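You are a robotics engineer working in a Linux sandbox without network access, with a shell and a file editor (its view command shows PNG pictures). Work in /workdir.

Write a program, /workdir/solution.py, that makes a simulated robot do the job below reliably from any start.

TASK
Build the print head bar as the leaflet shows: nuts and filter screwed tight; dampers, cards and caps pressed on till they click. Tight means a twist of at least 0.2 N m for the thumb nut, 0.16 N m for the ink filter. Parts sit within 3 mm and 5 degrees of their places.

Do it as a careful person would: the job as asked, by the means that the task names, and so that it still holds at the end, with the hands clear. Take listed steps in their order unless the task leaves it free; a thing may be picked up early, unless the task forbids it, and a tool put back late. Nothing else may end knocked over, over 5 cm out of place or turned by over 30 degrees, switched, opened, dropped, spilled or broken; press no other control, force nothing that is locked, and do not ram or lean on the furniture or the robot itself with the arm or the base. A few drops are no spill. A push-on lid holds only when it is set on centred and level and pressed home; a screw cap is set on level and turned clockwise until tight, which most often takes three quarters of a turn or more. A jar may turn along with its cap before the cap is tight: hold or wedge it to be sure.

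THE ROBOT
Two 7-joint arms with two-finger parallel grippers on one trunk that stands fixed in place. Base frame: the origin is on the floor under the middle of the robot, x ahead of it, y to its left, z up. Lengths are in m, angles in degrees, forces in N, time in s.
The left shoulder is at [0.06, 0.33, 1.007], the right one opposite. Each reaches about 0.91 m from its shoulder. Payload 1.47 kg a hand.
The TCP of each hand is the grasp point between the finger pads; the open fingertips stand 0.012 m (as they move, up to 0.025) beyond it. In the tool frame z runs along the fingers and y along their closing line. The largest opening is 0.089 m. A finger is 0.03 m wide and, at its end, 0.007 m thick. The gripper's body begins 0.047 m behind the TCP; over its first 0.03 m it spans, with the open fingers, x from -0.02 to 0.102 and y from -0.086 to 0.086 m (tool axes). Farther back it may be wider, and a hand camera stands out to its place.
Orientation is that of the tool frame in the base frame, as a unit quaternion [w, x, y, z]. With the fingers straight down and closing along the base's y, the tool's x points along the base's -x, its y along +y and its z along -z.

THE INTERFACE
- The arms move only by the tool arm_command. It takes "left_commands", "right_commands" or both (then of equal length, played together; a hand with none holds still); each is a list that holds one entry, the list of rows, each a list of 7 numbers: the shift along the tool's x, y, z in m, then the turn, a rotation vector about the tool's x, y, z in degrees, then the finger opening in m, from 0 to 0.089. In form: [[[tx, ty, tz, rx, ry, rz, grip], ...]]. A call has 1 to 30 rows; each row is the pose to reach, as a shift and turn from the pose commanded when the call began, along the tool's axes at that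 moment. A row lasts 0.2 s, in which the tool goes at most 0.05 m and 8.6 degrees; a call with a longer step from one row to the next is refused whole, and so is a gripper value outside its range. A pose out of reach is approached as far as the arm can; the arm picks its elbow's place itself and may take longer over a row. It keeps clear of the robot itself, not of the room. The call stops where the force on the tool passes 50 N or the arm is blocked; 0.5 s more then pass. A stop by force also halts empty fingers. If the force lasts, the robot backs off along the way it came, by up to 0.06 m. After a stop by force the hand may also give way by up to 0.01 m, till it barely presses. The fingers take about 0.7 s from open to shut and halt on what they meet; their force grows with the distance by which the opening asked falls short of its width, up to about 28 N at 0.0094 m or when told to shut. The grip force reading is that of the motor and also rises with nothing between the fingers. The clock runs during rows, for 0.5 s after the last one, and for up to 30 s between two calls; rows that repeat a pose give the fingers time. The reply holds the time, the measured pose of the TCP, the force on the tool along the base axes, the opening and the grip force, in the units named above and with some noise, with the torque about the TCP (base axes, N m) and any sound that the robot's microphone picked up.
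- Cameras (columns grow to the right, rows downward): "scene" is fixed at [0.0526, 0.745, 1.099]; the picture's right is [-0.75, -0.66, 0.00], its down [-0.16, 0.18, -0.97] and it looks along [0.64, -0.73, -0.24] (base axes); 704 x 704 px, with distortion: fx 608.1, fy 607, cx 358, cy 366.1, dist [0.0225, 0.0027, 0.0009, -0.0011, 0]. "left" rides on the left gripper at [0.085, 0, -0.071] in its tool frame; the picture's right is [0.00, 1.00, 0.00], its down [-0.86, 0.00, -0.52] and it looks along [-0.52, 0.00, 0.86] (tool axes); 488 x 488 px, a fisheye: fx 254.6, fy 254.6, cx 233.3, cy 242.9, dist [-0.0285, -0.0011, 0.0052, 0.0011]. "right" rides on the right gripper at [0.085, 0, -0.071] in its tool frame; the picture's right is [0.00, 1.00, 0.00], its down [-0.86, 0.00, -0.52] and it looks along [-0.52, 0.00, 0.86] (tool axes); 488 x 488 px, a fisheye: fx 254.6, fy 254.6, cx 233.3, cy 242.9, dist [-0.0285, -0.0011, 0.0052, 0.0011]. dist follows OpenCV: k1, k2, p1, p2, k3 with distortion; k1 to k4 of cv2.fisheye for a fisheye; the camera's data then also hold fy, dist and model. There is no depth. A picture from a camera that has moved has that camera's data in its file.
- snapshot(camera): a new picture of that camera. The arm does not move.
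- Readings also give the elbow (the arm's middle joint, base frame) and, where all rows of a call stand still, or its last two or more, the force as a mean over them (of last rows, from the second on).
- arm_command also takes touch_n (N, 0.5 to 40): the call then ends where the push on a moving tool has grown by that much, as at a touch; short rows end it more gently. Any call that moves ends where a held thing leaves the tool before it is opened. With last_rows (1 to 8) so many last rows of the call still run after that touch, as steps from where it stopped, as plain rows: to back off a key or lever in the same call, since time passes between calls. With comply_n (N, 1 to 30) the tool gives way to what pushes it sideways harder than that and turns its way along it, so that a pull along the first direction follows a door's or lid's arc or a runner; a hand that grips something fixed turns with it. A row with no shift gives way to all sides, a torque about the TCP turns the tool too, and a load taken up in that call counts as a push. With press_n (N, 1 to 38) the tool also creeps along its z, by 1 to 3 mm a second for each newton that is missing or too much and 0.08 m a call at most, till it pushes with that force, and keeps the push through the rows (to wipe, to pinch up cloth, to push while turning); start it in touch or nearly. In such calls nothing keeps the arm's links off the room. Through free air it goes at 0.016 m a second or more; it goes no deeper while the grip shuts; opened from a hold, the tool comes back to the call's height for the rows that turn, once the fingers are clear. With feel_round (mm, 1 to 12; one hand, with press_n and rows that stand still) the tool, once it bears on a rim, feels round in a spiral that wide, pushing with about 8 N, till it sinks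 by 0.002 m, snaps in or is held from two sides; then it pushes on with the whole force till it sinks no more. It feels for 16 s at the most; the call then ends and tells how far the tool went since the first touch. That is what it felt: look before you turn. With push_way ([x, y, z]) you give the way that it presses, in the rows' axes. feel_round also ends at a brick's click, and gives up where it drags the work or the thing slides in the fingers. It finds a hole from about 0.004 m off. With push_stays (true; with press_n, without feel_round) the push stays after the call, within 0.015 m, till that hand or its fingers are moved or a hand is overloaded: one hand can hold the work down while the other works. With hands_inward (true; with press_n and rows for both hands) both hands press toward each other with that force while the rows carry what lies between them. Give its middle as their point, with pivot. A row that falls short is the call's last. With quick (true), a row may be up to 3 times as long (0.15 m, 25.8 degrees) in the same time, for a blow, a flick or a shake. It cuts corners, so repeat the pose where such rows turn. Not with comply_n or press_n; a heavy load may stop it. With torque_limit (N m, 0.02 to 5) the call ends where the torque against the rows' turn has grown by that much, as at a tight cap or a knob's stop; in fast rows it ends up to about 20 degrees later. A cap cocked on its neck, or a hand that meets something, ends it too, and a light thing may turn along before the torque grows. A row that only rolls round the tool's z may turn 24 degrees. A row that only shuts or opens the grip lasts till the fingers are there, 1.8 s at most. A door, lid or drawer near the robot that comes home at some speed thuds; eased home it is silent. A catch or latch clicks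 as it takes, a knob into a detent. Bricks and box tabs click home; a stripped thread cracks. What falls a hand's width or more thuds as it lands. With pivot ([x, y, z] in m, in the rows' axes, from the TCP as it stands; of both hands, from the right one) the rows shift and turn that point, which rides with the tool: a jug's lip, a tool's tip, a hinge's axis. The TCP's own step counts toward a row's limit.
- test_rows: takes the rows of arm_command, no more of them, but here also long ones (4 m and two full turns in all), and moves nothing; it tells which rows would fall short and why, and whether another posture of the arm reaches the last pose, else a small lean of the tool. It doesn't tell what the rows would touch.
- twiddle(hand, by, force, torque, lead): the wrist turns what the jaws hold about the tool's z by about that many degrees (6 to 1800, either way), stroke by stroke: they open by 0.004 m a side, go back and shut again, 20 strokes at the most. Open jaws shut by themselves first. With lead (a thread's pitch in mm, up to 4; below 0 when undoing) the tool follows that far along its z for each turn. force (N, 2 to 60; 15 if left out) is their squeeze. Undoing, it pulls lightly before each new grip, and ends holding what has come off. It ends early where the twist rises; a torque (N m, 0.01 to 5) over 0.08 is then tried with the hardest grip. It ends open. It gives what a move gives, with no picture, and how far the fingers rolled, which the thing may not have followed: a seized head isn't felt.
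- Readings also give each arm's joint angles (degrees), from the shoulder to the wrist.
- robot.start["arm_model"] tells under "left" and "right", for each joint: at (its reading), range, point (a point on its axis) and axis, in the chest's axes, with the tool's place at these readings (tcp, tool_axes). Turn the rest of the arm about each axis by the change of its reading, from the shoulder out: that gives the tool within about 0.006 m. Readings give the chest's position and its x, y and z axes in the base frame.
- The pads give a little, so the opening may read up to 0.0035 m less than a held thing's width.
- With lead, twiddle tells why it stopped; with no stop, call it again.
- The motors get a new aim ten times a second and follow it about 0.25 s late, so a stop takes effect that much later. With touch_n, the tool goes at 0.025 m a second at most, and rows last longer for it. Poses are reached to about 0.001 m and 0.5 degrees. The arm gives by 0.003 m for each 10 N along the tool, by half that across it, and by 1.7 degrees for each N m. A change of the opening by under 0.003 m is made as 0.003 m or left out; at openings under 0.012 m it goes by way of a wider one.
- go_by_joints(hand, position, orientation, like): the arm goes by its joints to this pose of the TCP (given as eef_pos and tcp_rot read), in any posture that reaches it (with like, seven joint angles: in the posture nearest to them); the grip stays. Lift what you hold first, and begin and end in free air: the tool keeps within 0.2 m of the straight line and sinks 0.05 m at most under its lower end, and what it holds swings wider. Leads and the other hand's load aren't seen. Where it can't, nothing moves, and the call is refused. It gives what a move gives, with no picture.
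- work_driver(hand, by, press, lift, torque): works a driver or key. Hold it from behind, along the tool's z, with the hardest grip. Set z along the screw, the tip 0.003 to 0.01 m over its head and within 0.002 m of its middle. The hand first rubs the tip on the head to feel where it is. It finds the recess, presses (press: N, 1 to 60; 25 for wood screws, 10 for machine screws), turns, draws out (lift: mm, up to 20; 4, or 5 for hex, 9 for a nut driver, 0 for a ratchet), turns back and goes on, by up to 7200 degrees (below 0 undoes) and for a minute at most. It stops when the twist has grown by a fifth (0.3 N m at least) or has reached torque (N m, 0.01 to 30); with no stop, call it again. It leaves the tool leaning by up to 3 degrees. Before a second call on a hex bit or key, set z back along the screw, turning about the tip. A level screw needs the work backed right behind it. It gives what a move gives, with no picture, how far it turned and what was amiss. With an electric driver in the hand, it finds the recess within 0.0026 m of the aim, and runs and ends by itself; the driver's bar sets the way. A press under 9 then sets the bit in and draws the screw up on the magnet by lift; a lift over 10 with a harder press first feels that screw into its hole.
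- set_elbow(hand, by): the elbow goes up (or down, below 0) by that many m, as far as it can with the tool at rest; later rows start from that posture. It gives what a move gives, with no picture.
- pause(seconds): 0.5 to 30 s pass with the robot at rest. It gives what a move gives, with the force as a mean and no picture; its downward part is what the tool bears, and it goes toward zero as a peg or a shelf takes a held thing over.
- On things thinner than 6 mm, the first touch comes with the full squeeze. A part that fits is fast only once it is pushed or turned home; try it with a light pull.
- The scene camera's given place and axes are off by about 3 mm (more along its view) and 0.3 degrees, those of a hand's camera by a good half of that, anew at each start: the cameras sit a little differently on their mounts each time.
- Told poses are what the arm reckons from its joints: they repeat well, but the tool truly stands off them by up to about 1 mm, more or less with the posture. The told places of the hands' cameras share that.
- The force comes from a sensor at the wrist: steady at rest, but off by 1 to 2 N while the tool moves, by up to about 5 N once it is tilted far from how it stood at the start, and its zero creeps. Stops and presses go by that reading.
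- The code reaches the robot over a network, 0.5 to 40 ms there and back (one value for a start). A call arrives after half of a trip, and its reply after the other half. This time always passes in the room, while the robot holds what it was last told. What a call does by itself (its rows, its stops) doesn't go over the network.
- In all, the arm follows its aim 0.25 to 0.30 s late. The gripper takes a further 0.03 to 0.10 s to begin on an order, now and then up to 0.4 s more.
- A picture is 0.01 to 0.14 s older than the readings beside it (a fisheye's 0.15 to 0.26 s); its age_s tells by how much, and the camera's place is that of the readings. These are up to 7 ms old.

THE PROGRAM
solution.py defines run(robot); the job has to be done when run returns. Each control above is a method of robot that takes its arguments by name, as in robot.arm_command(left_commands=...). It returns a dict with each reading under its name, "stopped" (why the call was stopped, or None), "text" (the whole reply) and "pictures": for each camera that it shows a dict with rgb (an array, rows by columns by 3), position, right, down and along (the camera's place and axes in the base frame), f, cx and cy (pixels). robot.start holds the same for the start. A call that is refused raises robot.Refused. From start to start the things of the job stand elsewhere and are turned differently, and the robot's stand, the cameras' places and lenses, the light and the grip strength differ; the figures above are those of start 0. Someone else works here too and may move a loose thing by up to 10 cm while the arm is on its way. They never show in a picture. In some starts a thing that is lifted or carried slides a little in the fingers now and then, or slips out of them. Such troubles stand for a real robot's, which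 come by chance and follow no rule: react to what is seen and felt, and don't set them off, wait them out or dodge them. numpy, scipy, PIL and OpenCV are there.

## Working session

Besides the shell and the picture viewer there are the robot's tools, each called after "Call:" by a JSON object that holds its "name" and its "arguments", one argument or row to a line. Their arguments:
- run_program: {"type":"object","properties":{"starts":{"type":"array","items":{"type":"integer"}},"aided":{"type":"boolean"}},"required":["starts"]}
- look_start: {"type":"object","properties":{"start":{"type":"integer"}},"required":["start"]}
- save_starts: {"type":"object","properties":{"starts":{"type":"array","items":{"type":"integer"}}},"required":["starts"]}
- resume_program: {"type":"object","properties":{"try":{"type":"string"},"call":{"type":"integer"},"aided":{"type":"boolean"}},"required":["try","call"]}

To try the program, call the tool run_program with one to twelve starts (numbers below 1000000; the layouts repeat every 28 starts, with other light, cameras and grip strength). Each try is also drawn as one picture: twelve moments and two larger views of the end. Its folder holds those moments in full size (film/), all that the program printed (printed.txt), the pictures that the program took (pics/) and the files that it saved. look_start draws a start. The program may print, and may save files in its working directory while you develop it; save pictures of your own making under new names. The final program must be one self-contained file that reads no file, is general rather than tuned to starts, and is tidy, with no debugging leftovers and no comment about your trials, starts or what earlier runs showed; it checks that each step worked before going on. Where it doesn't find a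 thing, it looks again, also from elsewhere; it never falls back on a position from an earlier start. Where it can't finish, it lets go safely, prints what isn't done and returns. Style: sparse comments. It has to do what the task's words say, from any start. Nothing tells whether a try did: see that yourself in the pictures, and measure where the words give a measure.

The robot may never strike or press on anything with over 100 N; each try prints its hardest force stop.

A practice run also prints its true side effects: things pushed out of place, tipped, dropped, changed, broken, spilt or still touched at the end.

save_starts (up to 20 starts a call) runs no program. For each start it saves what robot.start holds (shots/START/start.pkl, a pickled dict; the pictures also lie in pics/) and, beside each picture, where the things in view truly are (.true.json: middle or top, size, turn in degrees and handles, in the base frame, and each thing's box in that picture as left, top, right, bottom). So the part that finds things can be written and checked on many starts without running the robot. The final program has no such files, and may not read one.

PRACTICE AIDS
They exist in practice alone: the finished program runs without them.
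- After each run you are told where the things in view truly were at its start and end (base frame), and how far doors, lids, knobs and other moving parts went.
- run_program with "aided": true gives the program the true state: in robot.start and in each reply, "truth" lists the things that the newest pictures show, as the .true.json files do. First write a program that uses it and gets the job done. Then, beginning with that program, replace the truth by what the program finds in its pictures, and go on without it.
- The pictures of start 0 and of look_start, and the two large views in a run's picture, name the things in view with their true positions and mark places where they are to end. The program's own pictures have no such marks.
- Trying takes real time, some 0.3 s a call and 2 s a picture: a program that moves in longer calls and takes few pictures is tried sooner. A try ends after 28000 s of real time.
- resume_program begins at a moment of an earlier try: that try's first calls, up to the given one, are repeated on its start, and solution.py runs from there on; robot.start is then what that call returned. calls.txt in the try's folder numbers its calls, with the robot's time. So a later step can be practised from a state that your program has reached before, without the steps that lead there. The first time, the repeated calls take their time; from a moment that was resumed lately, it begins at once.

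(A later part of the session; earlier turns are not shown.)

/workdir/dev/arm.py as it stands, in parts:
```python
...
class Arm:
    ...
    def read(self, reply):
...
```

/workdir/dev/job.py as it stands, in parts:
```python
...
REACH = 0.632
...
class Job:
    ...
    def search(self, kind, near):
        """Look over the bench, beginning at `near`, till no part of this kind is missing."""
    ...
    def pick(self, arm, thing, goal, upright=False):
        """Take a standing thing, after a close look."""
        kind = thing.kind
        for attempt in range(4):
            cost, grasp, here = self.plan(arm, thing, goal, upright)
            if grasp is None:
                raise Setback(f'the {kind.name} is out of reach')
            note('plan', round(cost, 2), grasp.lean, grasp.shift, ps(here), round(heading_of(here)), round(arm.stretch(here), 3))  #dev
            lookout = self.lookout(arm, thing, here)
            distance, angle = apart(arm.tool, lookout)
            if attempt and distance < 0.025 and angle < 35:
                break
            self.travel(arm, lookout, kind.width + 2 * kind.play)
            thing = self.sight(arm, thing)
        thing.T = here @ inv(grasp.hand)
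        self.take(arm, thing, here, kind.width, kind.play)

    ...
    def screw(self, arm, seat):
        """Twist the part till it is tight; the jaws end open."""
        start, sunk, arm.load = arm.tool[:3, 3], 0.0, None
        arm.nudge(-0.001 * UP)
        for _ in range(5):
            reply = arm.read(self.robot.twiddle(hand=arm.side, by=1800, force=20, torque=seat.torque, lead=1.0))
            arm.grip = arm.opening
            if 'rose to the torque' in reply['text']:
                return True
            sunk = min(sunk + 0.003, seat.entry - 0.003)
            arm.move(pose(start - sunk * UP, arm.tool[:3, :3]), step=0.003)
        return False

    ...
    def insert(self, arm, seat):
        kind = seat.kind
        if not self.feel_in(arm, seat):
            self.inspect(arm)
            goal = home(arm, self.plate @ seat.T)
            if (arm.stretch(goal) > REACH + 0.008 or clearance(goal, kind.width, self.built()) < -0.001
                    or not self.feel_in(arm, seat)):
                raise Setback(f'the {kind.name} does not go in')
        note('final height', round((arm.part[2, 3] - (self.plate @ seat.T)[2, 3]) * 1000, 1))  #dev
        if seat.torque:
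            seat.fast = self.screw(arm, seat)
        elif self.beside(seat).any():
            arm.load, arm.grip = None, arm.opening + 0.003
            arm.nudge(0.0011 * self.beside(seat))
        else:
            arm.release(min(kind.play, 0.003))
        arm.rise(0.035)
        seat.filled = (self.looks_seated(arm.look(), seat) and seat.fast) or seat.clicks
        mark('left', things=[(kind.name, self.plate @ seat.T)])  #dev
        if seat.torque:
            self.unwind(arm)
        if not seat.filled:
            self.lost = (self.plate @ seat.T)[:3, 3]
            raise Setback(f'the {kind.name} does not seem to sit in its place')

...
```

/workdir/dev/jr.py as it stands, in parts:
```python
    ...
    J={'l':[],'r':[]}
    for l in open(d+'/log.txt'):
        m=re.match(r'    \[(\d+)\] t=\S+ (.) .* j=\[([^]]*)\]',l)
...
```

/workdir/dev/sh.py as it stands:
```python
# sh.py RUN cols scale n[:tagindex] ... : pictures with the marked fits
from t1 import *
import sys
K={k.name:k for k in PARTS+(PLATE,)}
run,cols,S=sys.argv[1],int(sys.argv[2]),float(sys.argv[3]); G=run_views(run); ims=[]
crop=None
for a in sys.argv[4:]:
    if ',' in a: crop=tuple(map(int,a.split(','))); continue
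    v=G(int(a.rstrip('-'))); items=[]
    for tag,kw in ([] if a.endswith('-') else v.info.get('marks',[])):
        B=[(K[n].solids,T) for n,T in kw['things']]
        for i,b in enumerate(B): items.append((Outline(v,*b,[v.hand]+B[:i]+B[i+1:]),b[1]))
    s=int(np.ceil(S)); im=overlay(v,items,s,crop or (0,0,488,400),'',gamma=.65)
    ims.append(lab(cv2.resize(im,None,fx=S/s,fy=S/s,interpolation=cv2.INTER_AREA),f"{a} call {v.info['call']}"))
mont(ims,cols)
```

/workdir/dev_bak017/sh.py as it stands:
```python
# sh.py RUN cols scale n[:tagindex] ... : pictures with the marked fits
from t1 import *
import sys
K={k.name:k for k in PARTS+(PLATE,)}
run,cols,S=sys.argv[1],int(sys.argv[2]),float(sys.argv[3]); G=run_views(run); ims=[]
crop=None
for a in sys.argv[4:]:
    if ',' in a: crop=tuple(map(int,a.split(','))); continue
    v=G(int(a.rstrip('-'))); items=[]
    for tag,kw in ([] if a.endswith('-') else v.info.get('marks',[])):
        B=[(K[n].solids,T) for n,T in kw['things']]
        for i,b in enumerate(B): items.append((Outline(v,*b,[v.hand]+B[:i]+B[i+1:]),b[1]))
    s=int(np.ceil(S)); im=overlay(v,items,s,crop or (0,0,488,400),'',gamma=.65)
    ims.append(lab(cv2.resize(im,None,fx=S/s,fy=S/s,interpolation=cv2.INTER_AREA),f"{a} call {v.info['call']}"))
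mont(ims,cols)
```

Call:
{"name": "run_program", "arguments": {
  "starts": [19,20,21,22,23,24,25,26]
}}

```text
start 19: the program ran to its end; ended at 1538 s after 889 calls; force stops 0; side effects: none; picture: runs/025_start19/film.png
truly, at the start (base frame, m): print head middle [0.712, 0.381, 0.768], turned -60.0 degrees; print head middle [0.745, 0.324, 0.768], turned -60.0 degrees; print head middle [0.778, 0.267, 0.768], turned -60.0 degrees; print head middle [0.811, 0.209, 0.768], turned -60.0 degrees; clamp bridge middle [0.555, -0.09, 0.757], turned -88.0 degrees; ink heater middle [0.546, -0.305, 0.768], turned -89.0 degrees; level sensor middle [0.547, -0.361, 0.766], turned -89.0 degrees; ink damper middle [0.594, 0.411, 0.752], turned -86.0 degrees; ink damper middle [0.572, 0.336, 0.752], turned -103.0 degrees; ink damper middle [0.608, 0.166, 0.752], turned -68.0 degrees; ink damper middle [0.566, 0.202, 0.752], turned -56.0 degrees; thumb nut middle [0.53, 0.32, 0.755], turned -85.0 degrees; thumb nut middle [0.522, 0.252, 0.755], turned -100.0 degrees; driver card middle [0.815, -0.237, 0.77], turned -111.0 degrees; driver card middle [0.798, -0.282, 0.77], turned -111.0 degrees; driver card middle [0.78, -0.326, 0.77], turned -111.0 degrees
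truly, at the end (base frame, m): print head middle [0.712, 0.381, 0.768], turned -60.0 degrees; print head middle [0.745, 0.324, 0.768], turned -60.0 degrees; print head middle [0.778, 0.267, 0.768], turned -60.0 degrees; print head middle [0.811, 0.209, 0.768], turned -60.0 degrees; clamp bridge middle [0.555, -0.09, 0.757], turned -88.0 degrees; ink heater middle [0.546, -0.305, 0.768], turned -89.0 degrees; level sensor middle [0.547, -0.361, 0.766], turned -89.0 degrees; ink damper middle [0.594, 0.411, 0.752], turned -86.0 degrees; ink damper middle [0.572, 0.336, 0.752], turned -103.0 degrees; ink damper middle [0.608, 0.166, 0.752], turned -68.0 degrees; ink damper middle [0.566, 0.202, 0.752], turned -56.0 degrees; thumb nut middle [0.53, 0.32, 0.755], turned -85.0 degrees; thumb nut middle [0.522, 0.252, 0.755], turned -100.0 degrees; driver card middle [0.783, -0.081, 0.746], turned -99.0 degrees; driver card middle [0.743, 0.066, 0.795], turned 90.0 degrees; driver card middle [0.743, 0.022, 0.795], turned -90.0 degrees
group 1 /workdir/runs/025_start19
Setback: the driver card slipped out of the fingers
Setback: the driver card does not go in
Setback: the driver card slipped out of the fingers
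Setback: the jaws missed the blue cap
Setback: the blue cap slipped out of the fingers
Setback: the red cap slipped out of the fingers
unfilled [0, 1, 2, 3, 4, 5, 6, 7, 8, 9, 10, 13, 14, 17, 18, 19]

start 20: the program ran to its end; ended at 1916 s after 1017 calls; force stops 0; side effects: hb filter on the floor; picture: runs/025_start20/film.png
truly, at the start (base frame, m): print head middle [0.686, 0.396, 0.768], turned -84.0 degrees; print head middle [0.693, 0.33, 0.768], turned -84.0 degrees; print head middle [0.699, 0.265, 0.768], turned -84.0 degrees; print head middle [0.705, 0.199, 0.768], turned -84.0 degrees; clamp bridge middle [0.543, -0.006, 0.757], turned -91.0 degrees; ink heater middle [0.564, -0.236, 0.768], turned -75.0 degrees; level sensor middle [0.579, -0.29, 0.766], turned -75.0 degrees; ink damper middle [0.547, 0.402, 0.752], turned -108.0 degrees; ink damper middle [0.622, 0.367, 0.752], turned -76.0 degrees; ink damper middle [0.509, 0.272, 0.752], turned -73.0 degrees; ink damper middle [0.529, 0.155, 0.752], turned -85.0 degrees; thumb nut middle [0.518, 0.317, 0.755], turned -67.0 degrees; thumb nut middle [0.59, 0.179, 0.755], turned -79.0 degrees; driver card middle [0.723, -0.194, 0.77], turned -89.0 degrees; driver card middle [0.724, -0.242, 0.77], turned -89.0 degrees; driver card middle [0.724, -0.29, 0.77], turned -89.0 degrees
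truly, at the end (base frame, m): print head middle [0.686, 0.396, 0.768], turned -84.0 degrees; print head middle [0.693, 0.33, 0.768], turned -84.0 degrees; print head middle [0.699, 0.265, 0.768], turned -84.0 degrees; print head middle [0.705, 0.199, 0.768], turned -84.0 degrees; clamp bridge middle [0.543, -0.012, 0.757], turned -91.0 degrees; ink heater middle [0.632, 0.035, 0.79], turned -173.0 degrees; level sensor middle [0.632, -0.005, 0.788], turned -58.0 degrees; ink damper middle [0.547, 0.402, 0.752], turned -108.0 degrees; ink damper middle [0.622, 0.367, 0.752], turned -76.0 degrees; ink damper middle [0.509, 0.272, 0.752], turned -73.0 degrees; ink damper middle [0.529, 0.155, 0.752], turned -85.0 degrees; thumb nut middle [0.518, 0.317, 0.755], turned -67.0 degrees; thumb nut middle [0.59, 0.179, 0.755], turned -79.0 degrees; driver card middle [0.723, -0.194, 0.77], turned -89.0 degrees; driver card middle [0.724, -0.242, 0.77], turned -89.0 degrees; driver card middle [0.724, -0.29, 0.77], turned -89.0 degrees
group 2 /workdir/runs/025_start20
Setback: the level sensor slipped out of the fingers
Setback: the ink heater slipped out of the fingers
Setback: the right hand met something on its way down
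Setback: the ink heater is not where it was
Setback: no ink heater is in sight
Setback: the ink filter is not where it was
Setback: no ink filter is in sight
Setback: no ink filter is in sight
Setback: no ink filter is in sight
Setback: no ink filter is in sight
Setback: no ink filter is in sight
unfilled [0, 1, 2, 3, 4, 5, 6, 7, 8, 9, 10, 11, 12, 13, 14, 15, 16, 19]

start 21: the program ran to its end; ended at 1526 s after 889 calls; force stops 0; side effects: none; picture: runs/025_start21/film.png
truly, at the start (base frame, m): print head middle [0.735, 0.399, 0.768], turned -101.0 degrees; print head middle [0.723, 0.334, 0.768], turned -101.0 degrees; print head middle [0.711, 0.269, 0.768], turned -101.0 degrees; print head middle [0.699, 0.204, 0.768], turned -101.0 degrees; clamp bridge middle [0.545, -0.086, 0.757], turned -99.0 degrees; ink heater middle [0.562, -0.265, 0.768], turned -68.0 degrees; level sensor middle [0.583, -0.317, 0.766], turned -68.0 degrees; ink damper middle [0.59, 0.314, 0.752], turned -125.0 degrees; ink damper middle [0.528, 0.29, 0.752], turned -95.0 degrees; ink damper middle [0.638, 0.321, 0.752], turned -111.0 degrees; ink damper middle [0.623, 0.216, 0.752], turned -104.0 degrees; thumb nut middle [0.556, 0.371, 0.755], turned -62.0 degrees; thumb nut middle [0.541, 0.243, 0.755], turned -115.0 degrees; driver card middle [0.7, -0.203, 0.77], turned -91.0 degrees; driver card middle [0.699, -0.251, 0.77], turned -91.0 degrees; driver card middle [0.698, -0.299, 0.77], turned -91.0 degrees
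truly, at the end (base frame, m): print head middle [0.673, 0.021, 0.776], turned -90.0 degrees; print head middle [0.672, -0.066, 0.776], turned -90.0 degrees; print head middle [0.708, 0.066, 0.776], turned -90.0 degrees; print head middle [0.708, -0.022, 0.776], turned -90.0 degrees; clamp bridge middle [0.69, 0.0, 0.789], turned 90.0 degrees; ink heater middle [0.562, -0.265, 0.768], turned -68.0 degrees; level sensor middle [0.583, -0.317, 0.766], turned -68.0 degrees; ink damper middle [0.59, 0.314, 0.752], turned -125.0 degrees; ink damper middle [0.528, 0.29, 0.752], turned -95.0 degrees; ink damper middle [0.708, 0.066, 0.805], turned -111.0 degrees; ink damper middle [0.658, 0.091, 0.776], turned -91.0 degrees; thumb nut middle [0.556, 0.371, 0.755], turned -62.0 degrees; thumb nut middle [0.633, 0.168, 0.755], turned -118.0 degrees; driver card middle [0.7, -0.203, 0.77], turned -91.0 degrees; driver card middle [0.699, -0.251, 0.77], turned -91.0 degrees; driver card middle [0.698, -0.299, 0.77], turned -91.0 degrees
group 3 /workdir/runs/025_start21
Setback: the clamp bridge slipped out of the fingers
Setback: the jaws missed the clamp bridge
Setback: the clamp bridge slipped out of the fingers
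Setback: the left hand missed the clamp bridge
Setback: the jaws missed the clamp bridge
Setback: the thumb nut slipped out of the fingers
Setback: the jaws missed the thumb nut
Setback: the jaws missed the thumb nut
Setback: the jaws missed the thumb nut
Setback: the jaws missed the thumb nut
Setback: the jaws missed the thumb nut
Setback: the jaws missed the thumb nut
Setback: the jaws missed the thumb nut
Setback: the jaws missed the thumb nut
Setback: the jaws missed the thumb nut
Setback: the jaws missed the thumb nut
Setback: the jaws missed the thumb nut
Setback: the jaws missed the thumb nut
Setback: the jaws missed the thumb nut
Setback: the ink damper slipped out of the fingers
Setback: the jaws missed the ink damper
Setback: the jaws missed the ink damper
Setback: the ink damper slipped out of the fingers
Setback: the ink damper slipped out of the fingers
unfilled [5, 6, 7, 9, 10, 11, 12, 13, 14, 15, 16, 17, 18, 19]

start 22: the program ran to its end; ended at 1723 s after 953 calls; force stops 0; side effects: hb card1 is still touched; picture: runs/025_start22/film.png
truly, at the start (base frame, m): print head middle [0.72, 0.444, 0.768], turned -95.0 degrees; print head middle [0.714, 0.379, 0.768], turned -95.0 degrees; print head middle [0.708, 0.313, 0.768], turned -95.0 degrees; print head middle [0.702, 0.247, 0.768], turned -95.0 degrees; clamp bridge middle [0.553, -0.058, 0.757], turned -104.0 degrees; ink heater middle [0.578, -0.291, 0.768], turned -104.0 degrees; level sensor middle [0.565, -0.346, 0.766], turned -104.0 degrees; ink damper middle [0.558, 0.253, 0.752], turned -93.0 degrees; ink damper middle [0.641, 0.337, 0.752], turned -95.0 degrees; ink damper middle [0.567, 0.214, 0.752], turned -116.0 degrees; ink damper middle [0.713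, 0.193, 0.752], turned -88.0 degrees; thumb nut middle [0.581, 0.323, 0.755], turned -66.0 degrees; thumb nut middle [0.51, 0.175, 0.755], turned -92.0 degrees; driver card middle [0.78, -0.227, 0.77], turned -111.0 degrees; driver card middle [0.763, -0.272, 0.77], turned -111.0 degrees; driver card middle [0.746, -0.317, 0.77], turned -111.0 degrees
truly, at the end (base frame, m): print head middle [0.72, 0.444, 0.768], turned -95.0 degrees; print head middle [0.714, 0.379, 0.768], turned -95.0 degrees; print head middle [0.708, 0.313, 0.768], turned -95.0 degrees; print head middle [0.702, 0.247, 0.768], turned -95.0 degrees; clamp bridge middle [0.556, -0.06, 0.757], turned -105.0 degrees; ink heater middle [0.632, 0.035, 0.79], turned -97.0 degrees; level sensor middle [0.631, -0.005, 0.788], turned -80.0 degrees; ink damper middle [0.558, 0.253, 0.752], turned -93.0 degrees; ink damper middle [0.641, 0.337, 0.752], turned -95.0 degrees; ink damper middle [0.567, 0.214, 0.752], turned -116.0 degrees; ink damper middle [0.713, 0.193, 0.752], turned -88.0 degrees; thumb nut middle [0.581, 0.323, 0.755], turned -66.0 degrees; thumb nut middle [0.51, 0.175, 0.755], turned -92.0 degrees; driver card middle [0.733, 0.042, 0.779], turned -93.0 degrees; driver card middle [0.744, 0.067, 0.831], turned -92.0 degrees; driver card middle [0.746, -0.317, 0.77], turned -111.0 degrees
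group 2 /workdir/runs/025_start22
Setback: the level sensor slipped out of the fingers
Setback: the ink heater slipped out of the fingers
Setback: the ink filter slipped out of the fingers
Setback: the driver card slipped out of the fingers
Setback: the driver card does not go in
Setback: the left hand met something on its way down
Setback: the driver card does not go in
Setback: the driver card does not go in
Setback: the driver card does not go in
unfilled [0, 1, 2, 3, 4, 5, 6, 7, 8, 9, 10, 11, 12, 13, 14, 15, 16]

start 23: the program ran to its end; ended at 1257 s after 556 calls; force stops 0; side effects: none; picture: runs/025_start23/film.png
truly, at the start (base frame, m): print head middle [0.772, 0.422, 0.768], turned -101.0 degrees; print head middle [0.76, 0.357, 0.768], turned -101.0 degrees; print head middle [0.748, 0.292, 0.768], turned -101.0 degrees; print head middle [0.736, 0.227, 0.768], turned -101.0 degrees; clamp bridge middle [0.534, 0.015, 0.757], turned -80.0 degrees; ink heater middle [0.567, -0.199, 0.768], turned -90.0 degrees; level sensor middle [0.567, -0.255, 0.766], turned -90.0 degrees; ink damper middle [0.582, 0.304, 0.752], turned -94.0 degrees; ink damper middle [0.678, 0.242, 0.752], turned -112.0 degrees; ink damper middle [0.574, 0.198, 0.752], turned -60.0 degrees; ink damper middle [0.666, 0.188, 0.752], turned -115.0 degrees; thumb nut middle [0.586, 0.353, 0.755], turned -108.0 degrees; thumb nut middle [0.55, 0.26, 0.755], turned -124.0 degrees; driver card middle [0.782, -0.216, 0.77], turned -92.0 degrees; driver card middle [0.781, -0.264, 0.77], turned -92.0 degrees; driver card middle [0.779, -0.312, 0.77], turned -92.0 degrees
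truly, at the end (base frame, m): print head middle [0.672, 0.022, 0.776], turned -90.0 degrees; print head middle [0.672, -0.066, 0.776], turned -90.0 degrees; print head middle [0.707, 0.066, 0.776], turned -90.0 degrees; print head middle [0.707, -0.022, 0.776], turned -90.0 degrees; clamp bridge middle [0.689, 0.001, 0.789], turned 90.0 degrees; ink heater middle [0.567, -0.199, 0.768], turned -90.0 degrees; level sensor middle [0.567, -0.255, 0.766], turned -90.0 degrees; ink damper middle [0.582, 0.304, 0.752], turned -94.0 degrees; ink damper middle [0.707, 0.066, 0.805], turned -139.0 degrees; ink damper middle [0.574, 0.198, 0.752], turned -60.0 degrees; ink damper middle [0.707, -0.022, 0.805], turned 105.0 degrees; thumb nut middle [0.689, -0.118, 0.795], turned -134.0 degrees; thumb nut middle [0.69, 0.118, 0.795], turned 44.0 degrees; driver card middle [0.782, -0.216, 0.77], turned -92.0 degrees; driver card middle [0.781, -0.264, 0.77], turned -92.0 degrees; driver card middle [0.779, -0.312, 0.77], turned -92.0 degrees
group 3 /workdir/runs/025_start23
Setback: the clamp bridge slipped out of the fingers
Setback: the thumb nut slipped out of the fingers
Setback: the jaws missed the thumb nut
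Setback: the ink damper slipped out of the fingers
Setback: the ink damper slipped out of the fingers
unfilled [9, 10, 11, 12, 13, 14, 15, 16, 17, 18, 19]

start 24: the program ran to its end; ended at 853 s after 444 calls; force stops 0; side effects: none; picture: runs/025_start24/film.png
truly, at the start (base frame, m): print head middle [0.77, 0.438, 0.768], turned -105.0 degrees; print head middle [0.753, 0.374, 0.768], turned -105.0 degrees; print head middle [0.736, 0.31, 0.768], turned -105.0 degrees; print head middle [0.719, 0.246, 0.768], turned -105.0 degrees; clamp bridge middle [0.568, 0.048, 0.757], turned -86.0 degrees; ink heater middle [0.52, -0.214, 0.768], turned -93.0 degrees; level sensor middle [0.518, -0.27, 0.766], turned -93.0 degrees; ink damper middle [0.519, 0.274, 0.752], turned -105.0 degrees; ink damper middle [0.655, 0.31, 0.752], turned -108.0 degrees; ink damper middle [0.6, 0.238, 0.752], turned -80.0 degrees; ink damper middle [0.642, 0.183, 0.752], turned -66.0 degrees; thumb nut middle [0.59, 0.35, 0.755], turned -83.0 degrees; thumb nut middle [0.581, 0.29, 0.755], turned -86.0 degrees; driver card middle [0.777, -0.187, 0.77], turned -106.0 degrees; driver card middle [0.763, -0.233, 0.77], turned -106.0 degrees; driver card middle [0.75, -0.279, 0.77], turned -106.0 degrees
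truly, at the end (base frame, m): print head middle [0.77, 0.438, 0.768], turned -105.0 degrees; print head middle [0.753, 0.374, 0.768], turned -105.0 degrees; print head middle [0.736, 0.31, 0.768], turned -105.0 degrees; print head middle [0.719, 0.246, 0.768], turned -105.0 degrees; clamp bridge middle [0.568, 0.048, 0.757], turned -86.0 degrees; ink heater middle [0.631, 0.035, 0.79], turned -32.0 degrees; level sensor middle [0.631, -0.005, 0.788], turned -53.0 degrees; ink damper middle [0.519, 0.274, 0.752], turned -105.0 degrees; ink damper middle [0.655, 0.31, 0.752], turned -108.0 degrees; ink damper middle [0.6, 0.238, 0.752], turned -80.0 degrees; ink damper middle [0.642, 0.183, 0.752], turned -66.0 degrees; thumb nut middle [0.59, 0.35, 0.755], turned -83.0 degrees; thumb nut middle [0.581, 0.29, 0.755], turned -86.0 degrees; driver card middle [0.851, -0.075, 0.749], turned -12.0 degrees; driver card middle [0.743, 0.066, 0.795], turned -90.0 degrees; driver card middle [0.75, -0.279, 0.77], turned -106.0 degrees
group 2 /workdir/runs/025_start24
Setback: the level sensor slipped out of the fingers
Setback: the level sensor is not where it was
Setback: the ink heater slipped out of the fingers
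Setback: the ink filter slipped out of the fingers
Setback: the driver card slipped out of the fingers
unfilled [0, 1, 2, 3, 4, 5, 6, 7, 8, 9, 10, 12, 13, 14, 15, 16]

start 25: the program ran to its end; ended at 1960 s after 937 calls; force stops 0; side effects: none; picture: runs/025_start25/film.png
truly, at the start (base frame, m): print head middle [0.804, 0.42, 0.768], turned -118.0 degrees; print head middle [0.773, 0.362, 0.768], turned -118.0 degrees; print head middle [0.742, 0.303, 0.768], turned -118.0 degrees; print head middle [0.711, 0.245, 0.768], turned -118.0 degrees; clamp bridge middle [0.552, 0.088, 0.757], turned -93.0 degrees; ink heater middle [0.542, -0.212, 0.768], turned -104.0 degrees; level sensor middle [0.528, -0.266, 0.766], turned -104.0 degrees; ink damper middle [0.56, 0.321, 0.752], turned -74.0 degrees; ink damper middle [0.628, 0.346, 0.752], turned -77.0 degrees; ink damper middle [0.656, 0.161, 0.752], turned -102.0 degrees; ink damper middle [0.511, 0.153, 0.752], turned -84.0 degrees; thumb nut middle [0.559, 0.37, 0.755], turned -123.0 degrees; thumb nut middle [0.58, 0.272, 0.755], turned -70.0 degrees; driver card middle [0.741, -0.262, 0.77], turned -99.0 degrees; driver card middle [0.734, -0.309, 0.77], turned -99.0 degrees; driver card middle [0.726, -0.357, 0.77], turned -99.0 degrees
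truly, at the end (base frame, m): print head middle [0.67, 0.022, 0.776], turned -89.0 degrees; print head middle [0.671, -0.066, 0.776], turned -89.0 degrees; print head middle [0.704, 0.067, 0.776], turned -89.0 degrees; print head middle [0.705, -0.021, 0.776], turned -89.0 degrees; clamp bridge middle [0.688, 0.001, 0.789], turned 91.0 degrees; ink heater middle [0.542, -0.212, 0.768], turned -104.0 degrees; level sensor middle [0.528, -0.266, 0.766], turned -104.0 degrees; ink damper middle [0.56, 0.321, 0.752], turned -74.0 degrees; ink damper middle [0.704, 0.067, 0.805], turned -82.0 degrees; ink damper middle [0.681, 0.102, 0.788], turned -105.0 degrees; ink damper middle [0.705, -0.021, 0.805], turned -83.0 degrees; thumb nut middle [0.686, 0.119, 0.795], turned -171.0 degrees; thumb nut middle [0.689, -0.117, 0.795], turned -162.0 degrees; driver card middle [0.741, -0.262, 0.77], turned -99.0 degrees; driver card middle [0.734, -0.309, 0.77], turned -99.0 degrees; driver card middle [0.726, -0.357, 0.77], turned -99.0 degrees
group 3 /workdir/runs/025_start25
Setback: the print head slipped out of the fingers
Setback: the clamp bridge slipped out of the fingers
Setback: the jaws missed the thumb nut
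Setback: the thumb nut slipped out of the fingers
Setback: the thumb nut slipped out of the fingers
Setback: the jaws missed the thumb nut
Setback: the ink damper slipped out of the fingers
Setback: the ink damper slipped out of the fingers
Setback: the ink damper is stuck
Setback: the ink damper is stuck
Setback: the fingers met something beside the ink damper
unfilled [9, 10, 11, 12, 13, 14, 15, 16, 17, 18, 19]

start 26: the program ran to its end; ended at 1357 s after 697 calls; force stops 0; side effects: none; picture: runs/025_start26/film.png
truly, at the start (base frame, m): print head middle [0.79, 0.43, 0.768], turned -109.0 degrees; print head middle [0.768, 0.367, 0.768], turned -109.0 degrees; print head middle [0.746, 0.305, 0.768], turned -109.0 degrees; print head middle [0.725, 0.243, 0.768], turned -109.0 degrees; clamp bridge middle [0.547, -0.008, 0.757], turned -79.0 degrees; ink heater middle [0.569, -0.238, 0.768], turned -80.0 degrees; level sensor middle [0.579, -0.294, 0.766], turned -80.0 degrees; ink damper middle [0.526, 0.346, 0.752], turned -112.0 degrees; ink damper middle [0.635, 0.348, 0.752], turned -96.0 degrees; ink damper middle [0.625, 0.172, 0.752], turned -107.0 degrees; ink damper middle [0.661, 0.182, 0.752], turned -55.0 degrees; thumb nut middle [0.585, 0.345, 0.755], turned -119.0 degrees; thumb nut middle [0.56, 0.23, 0.755], turned -74.0 degrees; driver card middle [0.699, -0.219, 0.77], turned -80.0 degrees; driver card middle [0.708, -0.266, 0.77], turned -80.0 degrees; driver card middle [0.716, -0.314, 0.77], turned -80.0 degrees
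truly, at the end (base frame, m): print head middle [0.79, 0.43, 0.768], turned -109.0 degrees; print head middle [0.768, 0.367, 0.768], turned -109.0 degrees; print head middle [0.746, 0.305, 0.768], turned -109.0 degrees; print head middle [0.725, 0.243, 0.768], turned -109.0 degrees; clamp bridge middle [0.547, -0.008, 0.757], turned -79.0 degrees; ink heater middle [0.616, -0.137, 0.748], turned 20.0 degrees; level sensor middle [0.632, -0.006, 0.788], turned -117.0 degrees; ink damper middle [0.526, 0.346, 0.752], turned -112.0 degrees; ink damper middle [0.635, 0.348, 0.752], turned -96.0 degrees; ink damper middle [0.625, 0.172, 0.752], turned -107.0 degrees; ink damper middle [0.661, 0.182, 0.752], turned -55.0 degrees; thumb nut middle [0.585, 0.345, 0.755], turned -119.0 degrees; thumb nut middle [0.56, 0.23, 0.755], turned -74.0 degrees; driver card middle [0.743, 0.066, 0.795], turned -91.0 degrees; driver card middle [0.708, -0.266, 0.77], turned -80.0 degrees; driver card middle [0.716, -0.314, 0.77], turned -80.0 degrees
group 2 /workdir/runs/025_start26
Setback: the level sensor slipped out of the fingers
Setback: the ink heater slipped out of the fingers
Setback: no ink heater is in sight
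Setback: the ink heater slipped out of the fingers
Setback: the ink heater is not where it was
Setback: the ink heater is not where it was
Setback: the ink heater is not where it was
Setback: the ink heater is not where it was
Setback: the ink filter slipped out of the fingers
Setback: the driver card slipped out of the fingers
unfilled [0, 1, 2, 3, 4, 5, 6, 7, 8, 9, 10, 12, 13, 14, 15, 16, 18]
```

```bash
cd /workdir/dev; cat > sm.py <<'E'
# sm.py RUN [seatfrom seatto] [-a]: one line per seat attempt; without -a only attempts with events
import sys,glob,re
ALL='-a' in sys.argv; A=[a for a in sys.argv if a!='-a']
def short(t):
    t=re.sub(r'study [a-z ]+ at \S+ pics (\d+):',r'S\1',t); t=re.sub(r'(q\S+) \[.*',r'\1',t)
    t=re.sub(r'(\d)\.(?=[\] ])',r'\1',t); t=re.sub(r'pinch (\S+) (\S+) second (.)\w+ \[.*\] yaw \S+ tilt (\S+)',r'pinch \1 w\2 \3 tilt \4',t)
    t=re.sub(r'inspect (\[.*?\] \[.*?\] \S+).*',r'insp \1',t); t=re.sub(r'(\.\d)\d+(?=[\] ])(?=[^q]*\])',r'\1',t)
    return re.sub(r' +',' ',t).replace('[ ','[').replace(' ]',']')
for d in sorted(glob.glob(f'/workdir/runs/{A[1]}*')):
    print('#',d.split('/')[-1]); line=''; call=0; side=''; out=[]
    for l in open(d+'/log.txt'):
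        m=re.match(r'    \[(\d+)\]( t=\S+ (.))?',l)
        if m:
            call=int(m[1]); side=m[3] or side
            if 'out of reach' in l and 'REACH' not in line: line+=' REACH'
            if 'fingers rolled' in l: line+=' tw'+re.search(r'rolled: (\S+)\.0',l)[1]+('T' if 'rose to the torque' in l else '')
            continue
        if l.startswith('===='):
            out.append(line); w=l.split(); line=f'{w[2]:>2} {w[-2][:4]} c{call}'
        elif l.startswith('hop'): line+=' '+l.split()[4]
        elif l.startswith('plan'): w=l.split(); line=re.sub(r' P\S*$','',line)+f' P{w[1]}/{w[2]}/{float(w[3])*1000:.0f}'
        elif l.startswith('pressed'): w=re.findall(r'-?\d+\.\d*',l); line+=f" {'snap' if 'True' in l else 'NOSNAP'}{float(w[2]):.0f}N"
        elif l.startswith('final height'): line+=f' {side}={l.split()[-1]}'
        elif l.startswith('SETBACK'): line+=f" <{re.sub('the |ink |of |driver |print |clamp |thumb |level ','',l[8:].strip())} c{call}>"
        elif l.startswith('Traceback'): line+=' CRASH'
        elif l.startswith('! '): line+=' {'+short(l[2:].strip())+'}'
    out.append(line)
    lo,hi=(int(A[2]),int(A[3])) if len(A)>2 else (0,99)
    ev=lambda o: ALL or re.search(r'[<{]|NOSNAP|REACH|CRASH|\d \d+\.\d -?\d+\.\d -?\d',o)
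    print('\n'.join(o[:420] for o in out if o.strip() and ev(o) and (not o.split()[0].isdigit() or lo<=int(o.split()[0])<=hi)))
E
python3 sm.py 025_start19; python3 sm.py 025_start20 17 18;  python3 sm.py 025_start22
```

```text
# 025_start19
11 card c36 P3.19/30/6 {DROP f=0.5 at [779 -78 835]} <card slipped out fingers c49>
11 card c49 {S12 [891 -71 764] [-0.0 1 0.0] q0.15} {S15 [863 -74 796] [0.0 0.9 -0.1] q0.13} {S18 [864 108 821] [-0.0 0.1 -0.9] q0.09} {S21 [450 -196 789] [-0.4 0.9 -0.1] q0.00} {S24 [876 -191 824] [-0.2 0.0 -0.9] q0.09} {S27 [402 24 751] [0.8 0.4 0.3] q0.01} {S30 [420 -185 799] [0.3 -0.3 -0.8] q0.02} {S33 [854 218 836] [-0.1 -0.1 -0.9] q0.13} {S36 [413 175 786] [0.5 0.6 -0.4] q0.01} {wound [-53.1, 14.3, 39.7, 127.5, 
11 card c333 {S56 [508 89 745] [1 0.0 0.0] q0.94} {S59 [456 57 760] [-0.9 -0.4 0.0] q0.00} {S62 [413 -47 742] [0.4 0.1 0.8] q0.03} {wound [150.3, 22.4, -134.2, 158.1, 32.9, 16.0, -12.6]} {S65 [415 172 785] [0.5 0.8 -0.1] q0.01} {S68 [860 62 796] [-0.0 1 0.0] q0.08} {S71 [866 -73 797] [-0.0 0.9 -0.2] q0.14} {S74 [847 208 836] [0.1 0.0 -0.9] q0.13} {S77 [417 -182 802] [0.4 -0.4 -0.7] q0.01} {S80 [417 323 799] [0.7 0.5 
12 card c528 P7.04/30/6 {DROP f=0.2 at [770 -231 812]} <card slipped out fingers c542>
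12 card c542 {S103 [904 -164 789] [-0.4 0.0 -0.8] q0.14} {S106 [784 -238 746] [-0.7 0.6 -0.0] q0.99} {S109 [784 -238 745] [-0.7 0.6 0] q1.00} {S112 [875 -74 784] [-0.1 0.9 0.0] q0.17} {S115 [415 -175 761] [0.5 -0.8 0.1] q0.02} {wound [-24.2, 35.8, 60.5, 102.0, -34.9, 63.1, -21.6]} {S118 [413 -143 805] [0.9 -0.3 0.0] q0.01} {S121 [874 -321 833] [-0.9 0.1 0.0] q0.09} {S124 [862 54 794] [-0.0 1 0] q0.09} {S127 [381 -327
15 cap c730 P0.0/0/0 <jaws missed blue cap c741>
15 cap c741 P0.0/0/0 {DROP f=0.4 at [616 -275 812]} <blue cap slipped out fingers c757>
15 cap c757 {S155 [615 -276 740] [0.0 0.0 1] q0.63} P0.0/0/0 2.7 snap12N r=1.1
16 cap c790 P0.0/0/0 {DROP f=0.4 at [643 -188 813]} <red cap slipped out fingers c803>
16 cap c803 {S162 [637 -193 748] [-0.4 0.8 0.0] q0.83} {pinch 5.97 w0.017 F tilt 7.5 -63}
16 cap c823 {S165 [565 94 746] [-0.9 0.0 0.1] q0.77} {pinch 0.91 w0.014 T tilt 7.6 -1}
# 025_start20
17 sens c36 P0.0/0/0 {DROP f=0.0 at [583 -265 812]} <sensor slipped out fingers c49>
17 sens c49 {S12 [583 -264 760] [0 0 1] q0.62} {direct 0.3 0 0} {insp [0.1 0.1 -0.5] [0.4 1.2 -26.7] 0.39} 0.9 r=0.9
18 heat c83 P0.0/0/0 {DROP f=0.7 at [612 -41 834]} <heater slipped out fingers c95>
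18 heat c95 {S20 [579 -22 744] [0.1 0.9 0.1] q0.75} {pinch 13.7 w0.045 F tilt 0.0 0} <right hand met something on its way down c113>
18 heat c113 {S23 [437 56 750] [-0.7 -0.6 -0.0] q0.01} {S26 [522 56 745] [0.0 1 0.0] q0.85} {pinch 8.19 w0.015 F tilt 6.5 89}
18 heat c150 {S29 [439 50 763] [-0.8 -0.4 -0.1] q0.02} P0.3/0/0 <heater is not where it was c163>
18 heat c163 {wound [92.9, -7.0, -59.6, 141.6, -45.0, 27.3, 70.4]} {S33 [442 53 770] [-0.8 -0.5 -0.1] q0.02} {S36 [443 58 747] [-0.7 -0.6 -0.0] q0.03} {S39 [431 173 745] [0.0 1 0.0] q0.03} {S42 [433 -47 745] [-0.8 0.5 0.0] q0.02} {S45 [850 46 776] [0.3 0.9 0.0] q0.14} {S48 [843 197 772] [0.8 0.3 0.4] q0.24} {S51 [868 -90 776] [-0.1 0.9 -0.4] q0.21} {S54 [441 323 827] [-0.4 -0.8 0.3] q0.03} {wound [103.8, -36.2, -106.
18 heat c293 {S72 [496 90 743] [0.9 0.0 0.2] q0.69} {S75 [496 90 744] [0.9 0.0 0.2] q0.71} {pinch 0.73 w0.01 T tilt 5.1 4} {insp [-0.6 -0.6 0.0] [-0.9 1.7 16.3] 0.32} 0.5 r=0.5
# 025_start22
17 sens c36 P0.0/0/0 {DROP f=0.6 at [609 -124 835]} <sensor slipped out fingers c49>
17 sens c49 {S12 [552 -155 747] [0.7 0.7 0.0] q0.97} {S15 [552 -155 745] [0.7 0.6 0.1] q0.98} {pinch 4.75 w0.012 T tilt 22.5 47} {insp [-0.6 -1.0 -0.6] [-3.2 1.5 -1.6] 0.49} 1.8 l=1.9
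18 heat c110 P0.0/0/0 {DROP f=0.0 at [581 -275 812]} <heater slipped out fingers c123>
18 heat c123 {S26 [582 -276 759] [0.0 0.0 1] q0.74} {direct 0.0 0 0} {insp [-1.8 0.1 -1.3] [0 -0.8 -10.2] 0.4} 19.9 -1.5 r=-1.5
19 filt c174 P0.0/0/0 {DROP f=0.0 at [527 89 812]} <filter slipped out fingers c188>
19 filt c188 {S35 [533 103 754] [0.3 0.9 -0.0] q0.89} {pinch 0.86 w0.029 T tilt 2.2 69}
11 card c255 P3.16/30/6 {DROP f=0.8 at [746 31 834]} <card slipped out fingers c268>
11 card c268 {S46 [863 40 798] [-0.0 1 -0.0] q0.15} {S49 [860 60 827] [0.0 -0.0 -1] q0.17} {S52 [861 -45 831] [-0.0 0.1 -0.9] q0.17} {S55 [407 24 754] [0.7 0.6 0.1] q0.01} {S58 [881 145 825] [-0.5 -0.2 -0.7] q0.10} {S61 [401 -19 757] [0.7 -0.6 0.0] q0.02} {S64 [408 167 791] [0.7 0.5 -0.2] q0.02} {S67 [832 -235 863] [0.0 0.2 -0.9] q0.14} {S70 [407 -166 779] [0.6 -0.6 -0.4] q0.02} {S73 [814 586 850] [0.9 -0.1 0.0] q0.0
11 card c557 {S90 [543 58 746] [-1 -0 -0.0] q0.97} {S93 [725 65 806] [-0.4 -0.8 -0.2] q0.18} {S96 [399 -28 759] [0.8 -0.3 0.2] q0.02} {S99 [859 48 791] [0.1 0.9 0.1] q0.14} {S102 [434 187 772] [-0.6 -0.5 0.5] q0.03} {pinch 14.48 w0.048 F tilt 0.0 -90} {wound [123.5, -28.4, -109.8, 115.6, -32.1, 57.8, -40.3]} <left hand met something on its way down c623>
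11 card c623 {S105 [524 26 746] [0 -1 -0.0] q0.96} {pinch 0.69 w0.036 T tilt 1.0 -90} {refused it found no way there; nothing moved} {refused it found no way there; nothing moved} {insp [0.3 -0.5 -1.4] [0.8 1.9 0.8] 0.25} 11.4 11.3 11.2 11.8 11.4 11.4 11.4 11.5 11.4 {insp [-2.8 0.7 -0.4] [1.3 6.2 -0.3] 0.28} 11.4 11.5 11.5 11.2 11.4 11.2 11.6 11.3 11.3 <card does not go in c735>
11 card c735 {S117 [508 4 746] [0.8 0.4 -0.0] q0.96} {pinch 0.35 w0.036 T tilt 1.3 27} {insp [0.6 -0.3 -0.1] [-0.8 0.9 0.4] 0.28} 10.5 10.6 10.4 10.5 10.3 10.5 10.7 10.6 10.3 {insp [0.5 0.1 -0.2] [-0.2 1 0.4] 0.29} 10.8 10.8 10.6 10.6 10.6 10.4 10.7 10.9 10.8 <card does not go in c843>
11 card c843 {S129 [490 -9 746] [0.7 0.6 -0.0] q0.99} {pinch 0.68 w0.036 T tilt 1.7 40} {refused it found no way there; nothing moved} {insp [3.3 -0.7 0.2] [-1.9 -5 1] 0.2} 10.8 11.0 11.0 10.9 10.9 11.0 10.9 11.0 11.0 {insp [1.8 -1.4 0] [-1.5 -1.2 -2.5] 0.26} 10.8 10.9 10.8 10.9 11.0 10.9 10.9 10.9 10.9 <card does not go in c953>
```

```bash
cd /workdir/dev; cat lo.py; python3 sh.py 025_start19 3 1.05 12- 13- 14- && cp ../v/m.png ../v/a.png; python3 sh.py 025_start22 3 1.05 46- 47- 48- && python3 -c "
import cv2,numpy as np
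cv2.imwrite('/workdir/v/m.png',np.vstack([cv2.imread('/workdir/v/a.png'),cv2.imread('/workdir/v/m.png')]))"
```

```text
# lo.py RUN:pic,pic..:kind[:x,y] ... : locate a stray, with overlays
from t1 import *
from stray import *
import sys
ims=[]
for a in sys.argv[1:]:
    run,ns,name,*xy=a.split(':'); G=run_views(run); V=[G(int(n)) for n in ns.split(',')]; kind=[k for k in PARTS if name in k.name][0]
    d=glob.glob(f'/workdir/runs/{run}*')[0]; st=pickle.load(open(d+'/states.pkl','rb')); s=st[max([c for c in st if c<=V[0].info['call']],default=min(st))]
    K={k.name:k for k in PARTS}; P=s['plate']
    B=[(PLATE.solids,P)]+[(q.kind.solids,P@q.T) for q,f in zip(leaflet(),s['filled']) if f]+[Thing(K[n],*r).body for n,*r in s['loose']]
    c=np.r_[np.array(xy[0].split(','),float),0.77] if xy else np.r_[np.mean([v.origin for v in V],0)[:2],0.77]
    t=time.time(); f=locate(V,kind,B,c,0.12); print(a,f'{time.time()-t:.1f}s',(f.at*1000).round(1),'z axis',f.T[:3,2].round(2),'q',round(f.quality,2),np.round(f.parts,2))
    for v in V: ims.append(overlay(v,[(Outline(v,kind.solids,f.T,[v.hand]+B,3),f.T)],2,(0,0,488,400) if kind is BRIDGE else 150,a[4:],gamma=.7)); ims[-1]=cv2.resize(ims[-1],(360,int(360*ims[-1].shape[0]/ims[-1].shape[1])),interpolation=cv2.INTER_AREA)
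mont(ims,4)
```

View /workdir/v/m.png

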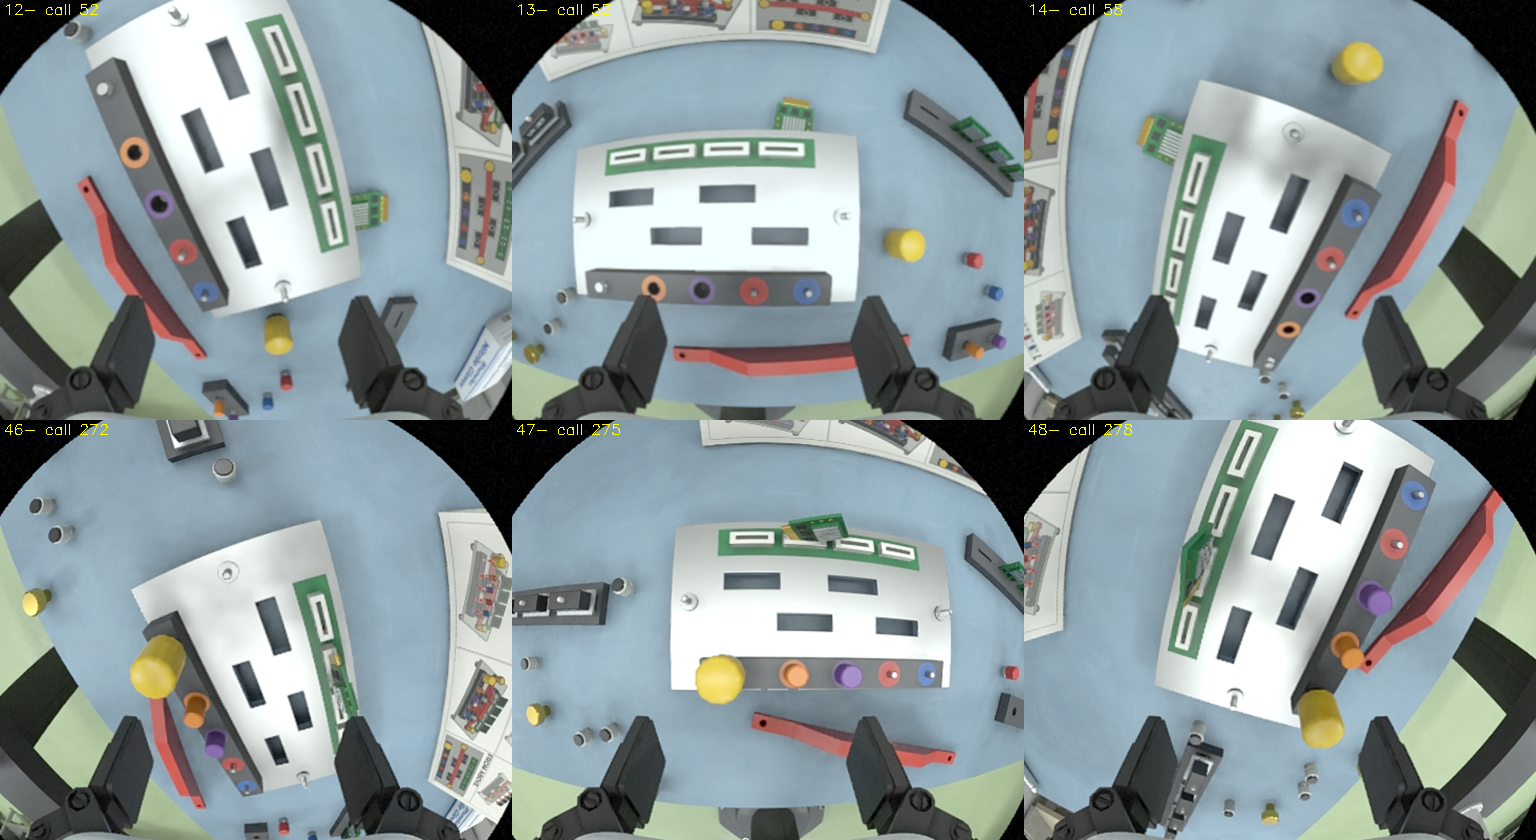

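```bash
cd /workdir/runs; grep -h "stopped in" */log.txt | grep -v "force on the tool changed" | sed -E 's/.*hand\): //' | cut -c1-60 | sort | uniq -c; python3 - <<'E'
import glob,re
for d in sorted(glob.glob('/workdir/runs/0*')):
    try: L=open(d+'/log.txt').read().split('\n')
    except: continue
    seat='';prev=None;n=0
    for l in L:
        if l.startswith('===='): seat=l[5:]
        m=re.search(r' p=\[([^]]*)\]',l)
        if 'stopped in' in l and 'force on the tool' not in l and m: print(d[14:],seat,'| from',prev,'to',m[1],re.search(r'row \d+',l)[0], l.split('hand): ')[-1][:30])
        if m: prev=m[1]
E
```

```text
      3 it sank and bears again, or is held from two sides; the comm
      8 the held thing left the tool; the commanded pose is now the 
013_start3 seat 3 print head t=153.6 | from 691.8 406.6 857.5 to 674.2  67.8 859.1 row 9 the held thing left the tool; 
013_start3 seat 4 clamp bridge t=184.6 | from 576.6 -60.5 786.  to 576.7 -60.3 805.9 row 6 the held thing left the tool; 
014_start2 seat 2 print head t=143.8 | from 665.6 -67.1 815.1 to 667.5 -67.2 801.3 row 4 it sank and bears again, or is
014_start2 seat 4 clamp bridge t=200.4 | from 522.9 -39.3 789.9 to 523.5 -39.2 810.5 row 6 the held thing left the tool; 
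014_start2 seat 16 red cap t=744.1 | from 632.1 -46.  834.8 to 632.  -45.3 828.5 row 4 it sank and bears again, or is
014_start2 seat 18 ink heater t=808.9 | from 630.   34.1 839.6 to 631.4  35.2 819.1 row 4 it sank and bears again, or is
017_start5 seat 4 clamp bridge t=282.5 | from 573.3 -11.6 859.8 to 690.2  -4.1 860.6 row 4 the held thing left the tool; 
025_start25 seat 0 print head t=73.2 | from 692.4 254.3 812.8 to 691.6 254.5 857.9 row 3 the held thing left the tool; 
025_start25 seat 5 thumb nut t=552.7 | from 522.  241.3 805.7 to 521.5 241.7 872.1 row 3 the held thing left the tool; 
025_start25 seat 5 thumb nut t=571.6 | from 481.  177.9 777.4 to 481.1 177.4 778.2 row 1 the held thing left the tool; 
025_start26 seat 18 ink heater t=460.5 | from  623.7 -159.   771.3 to  624.4 -158.7  786.6 row 5 the held thing left the tool; 
```

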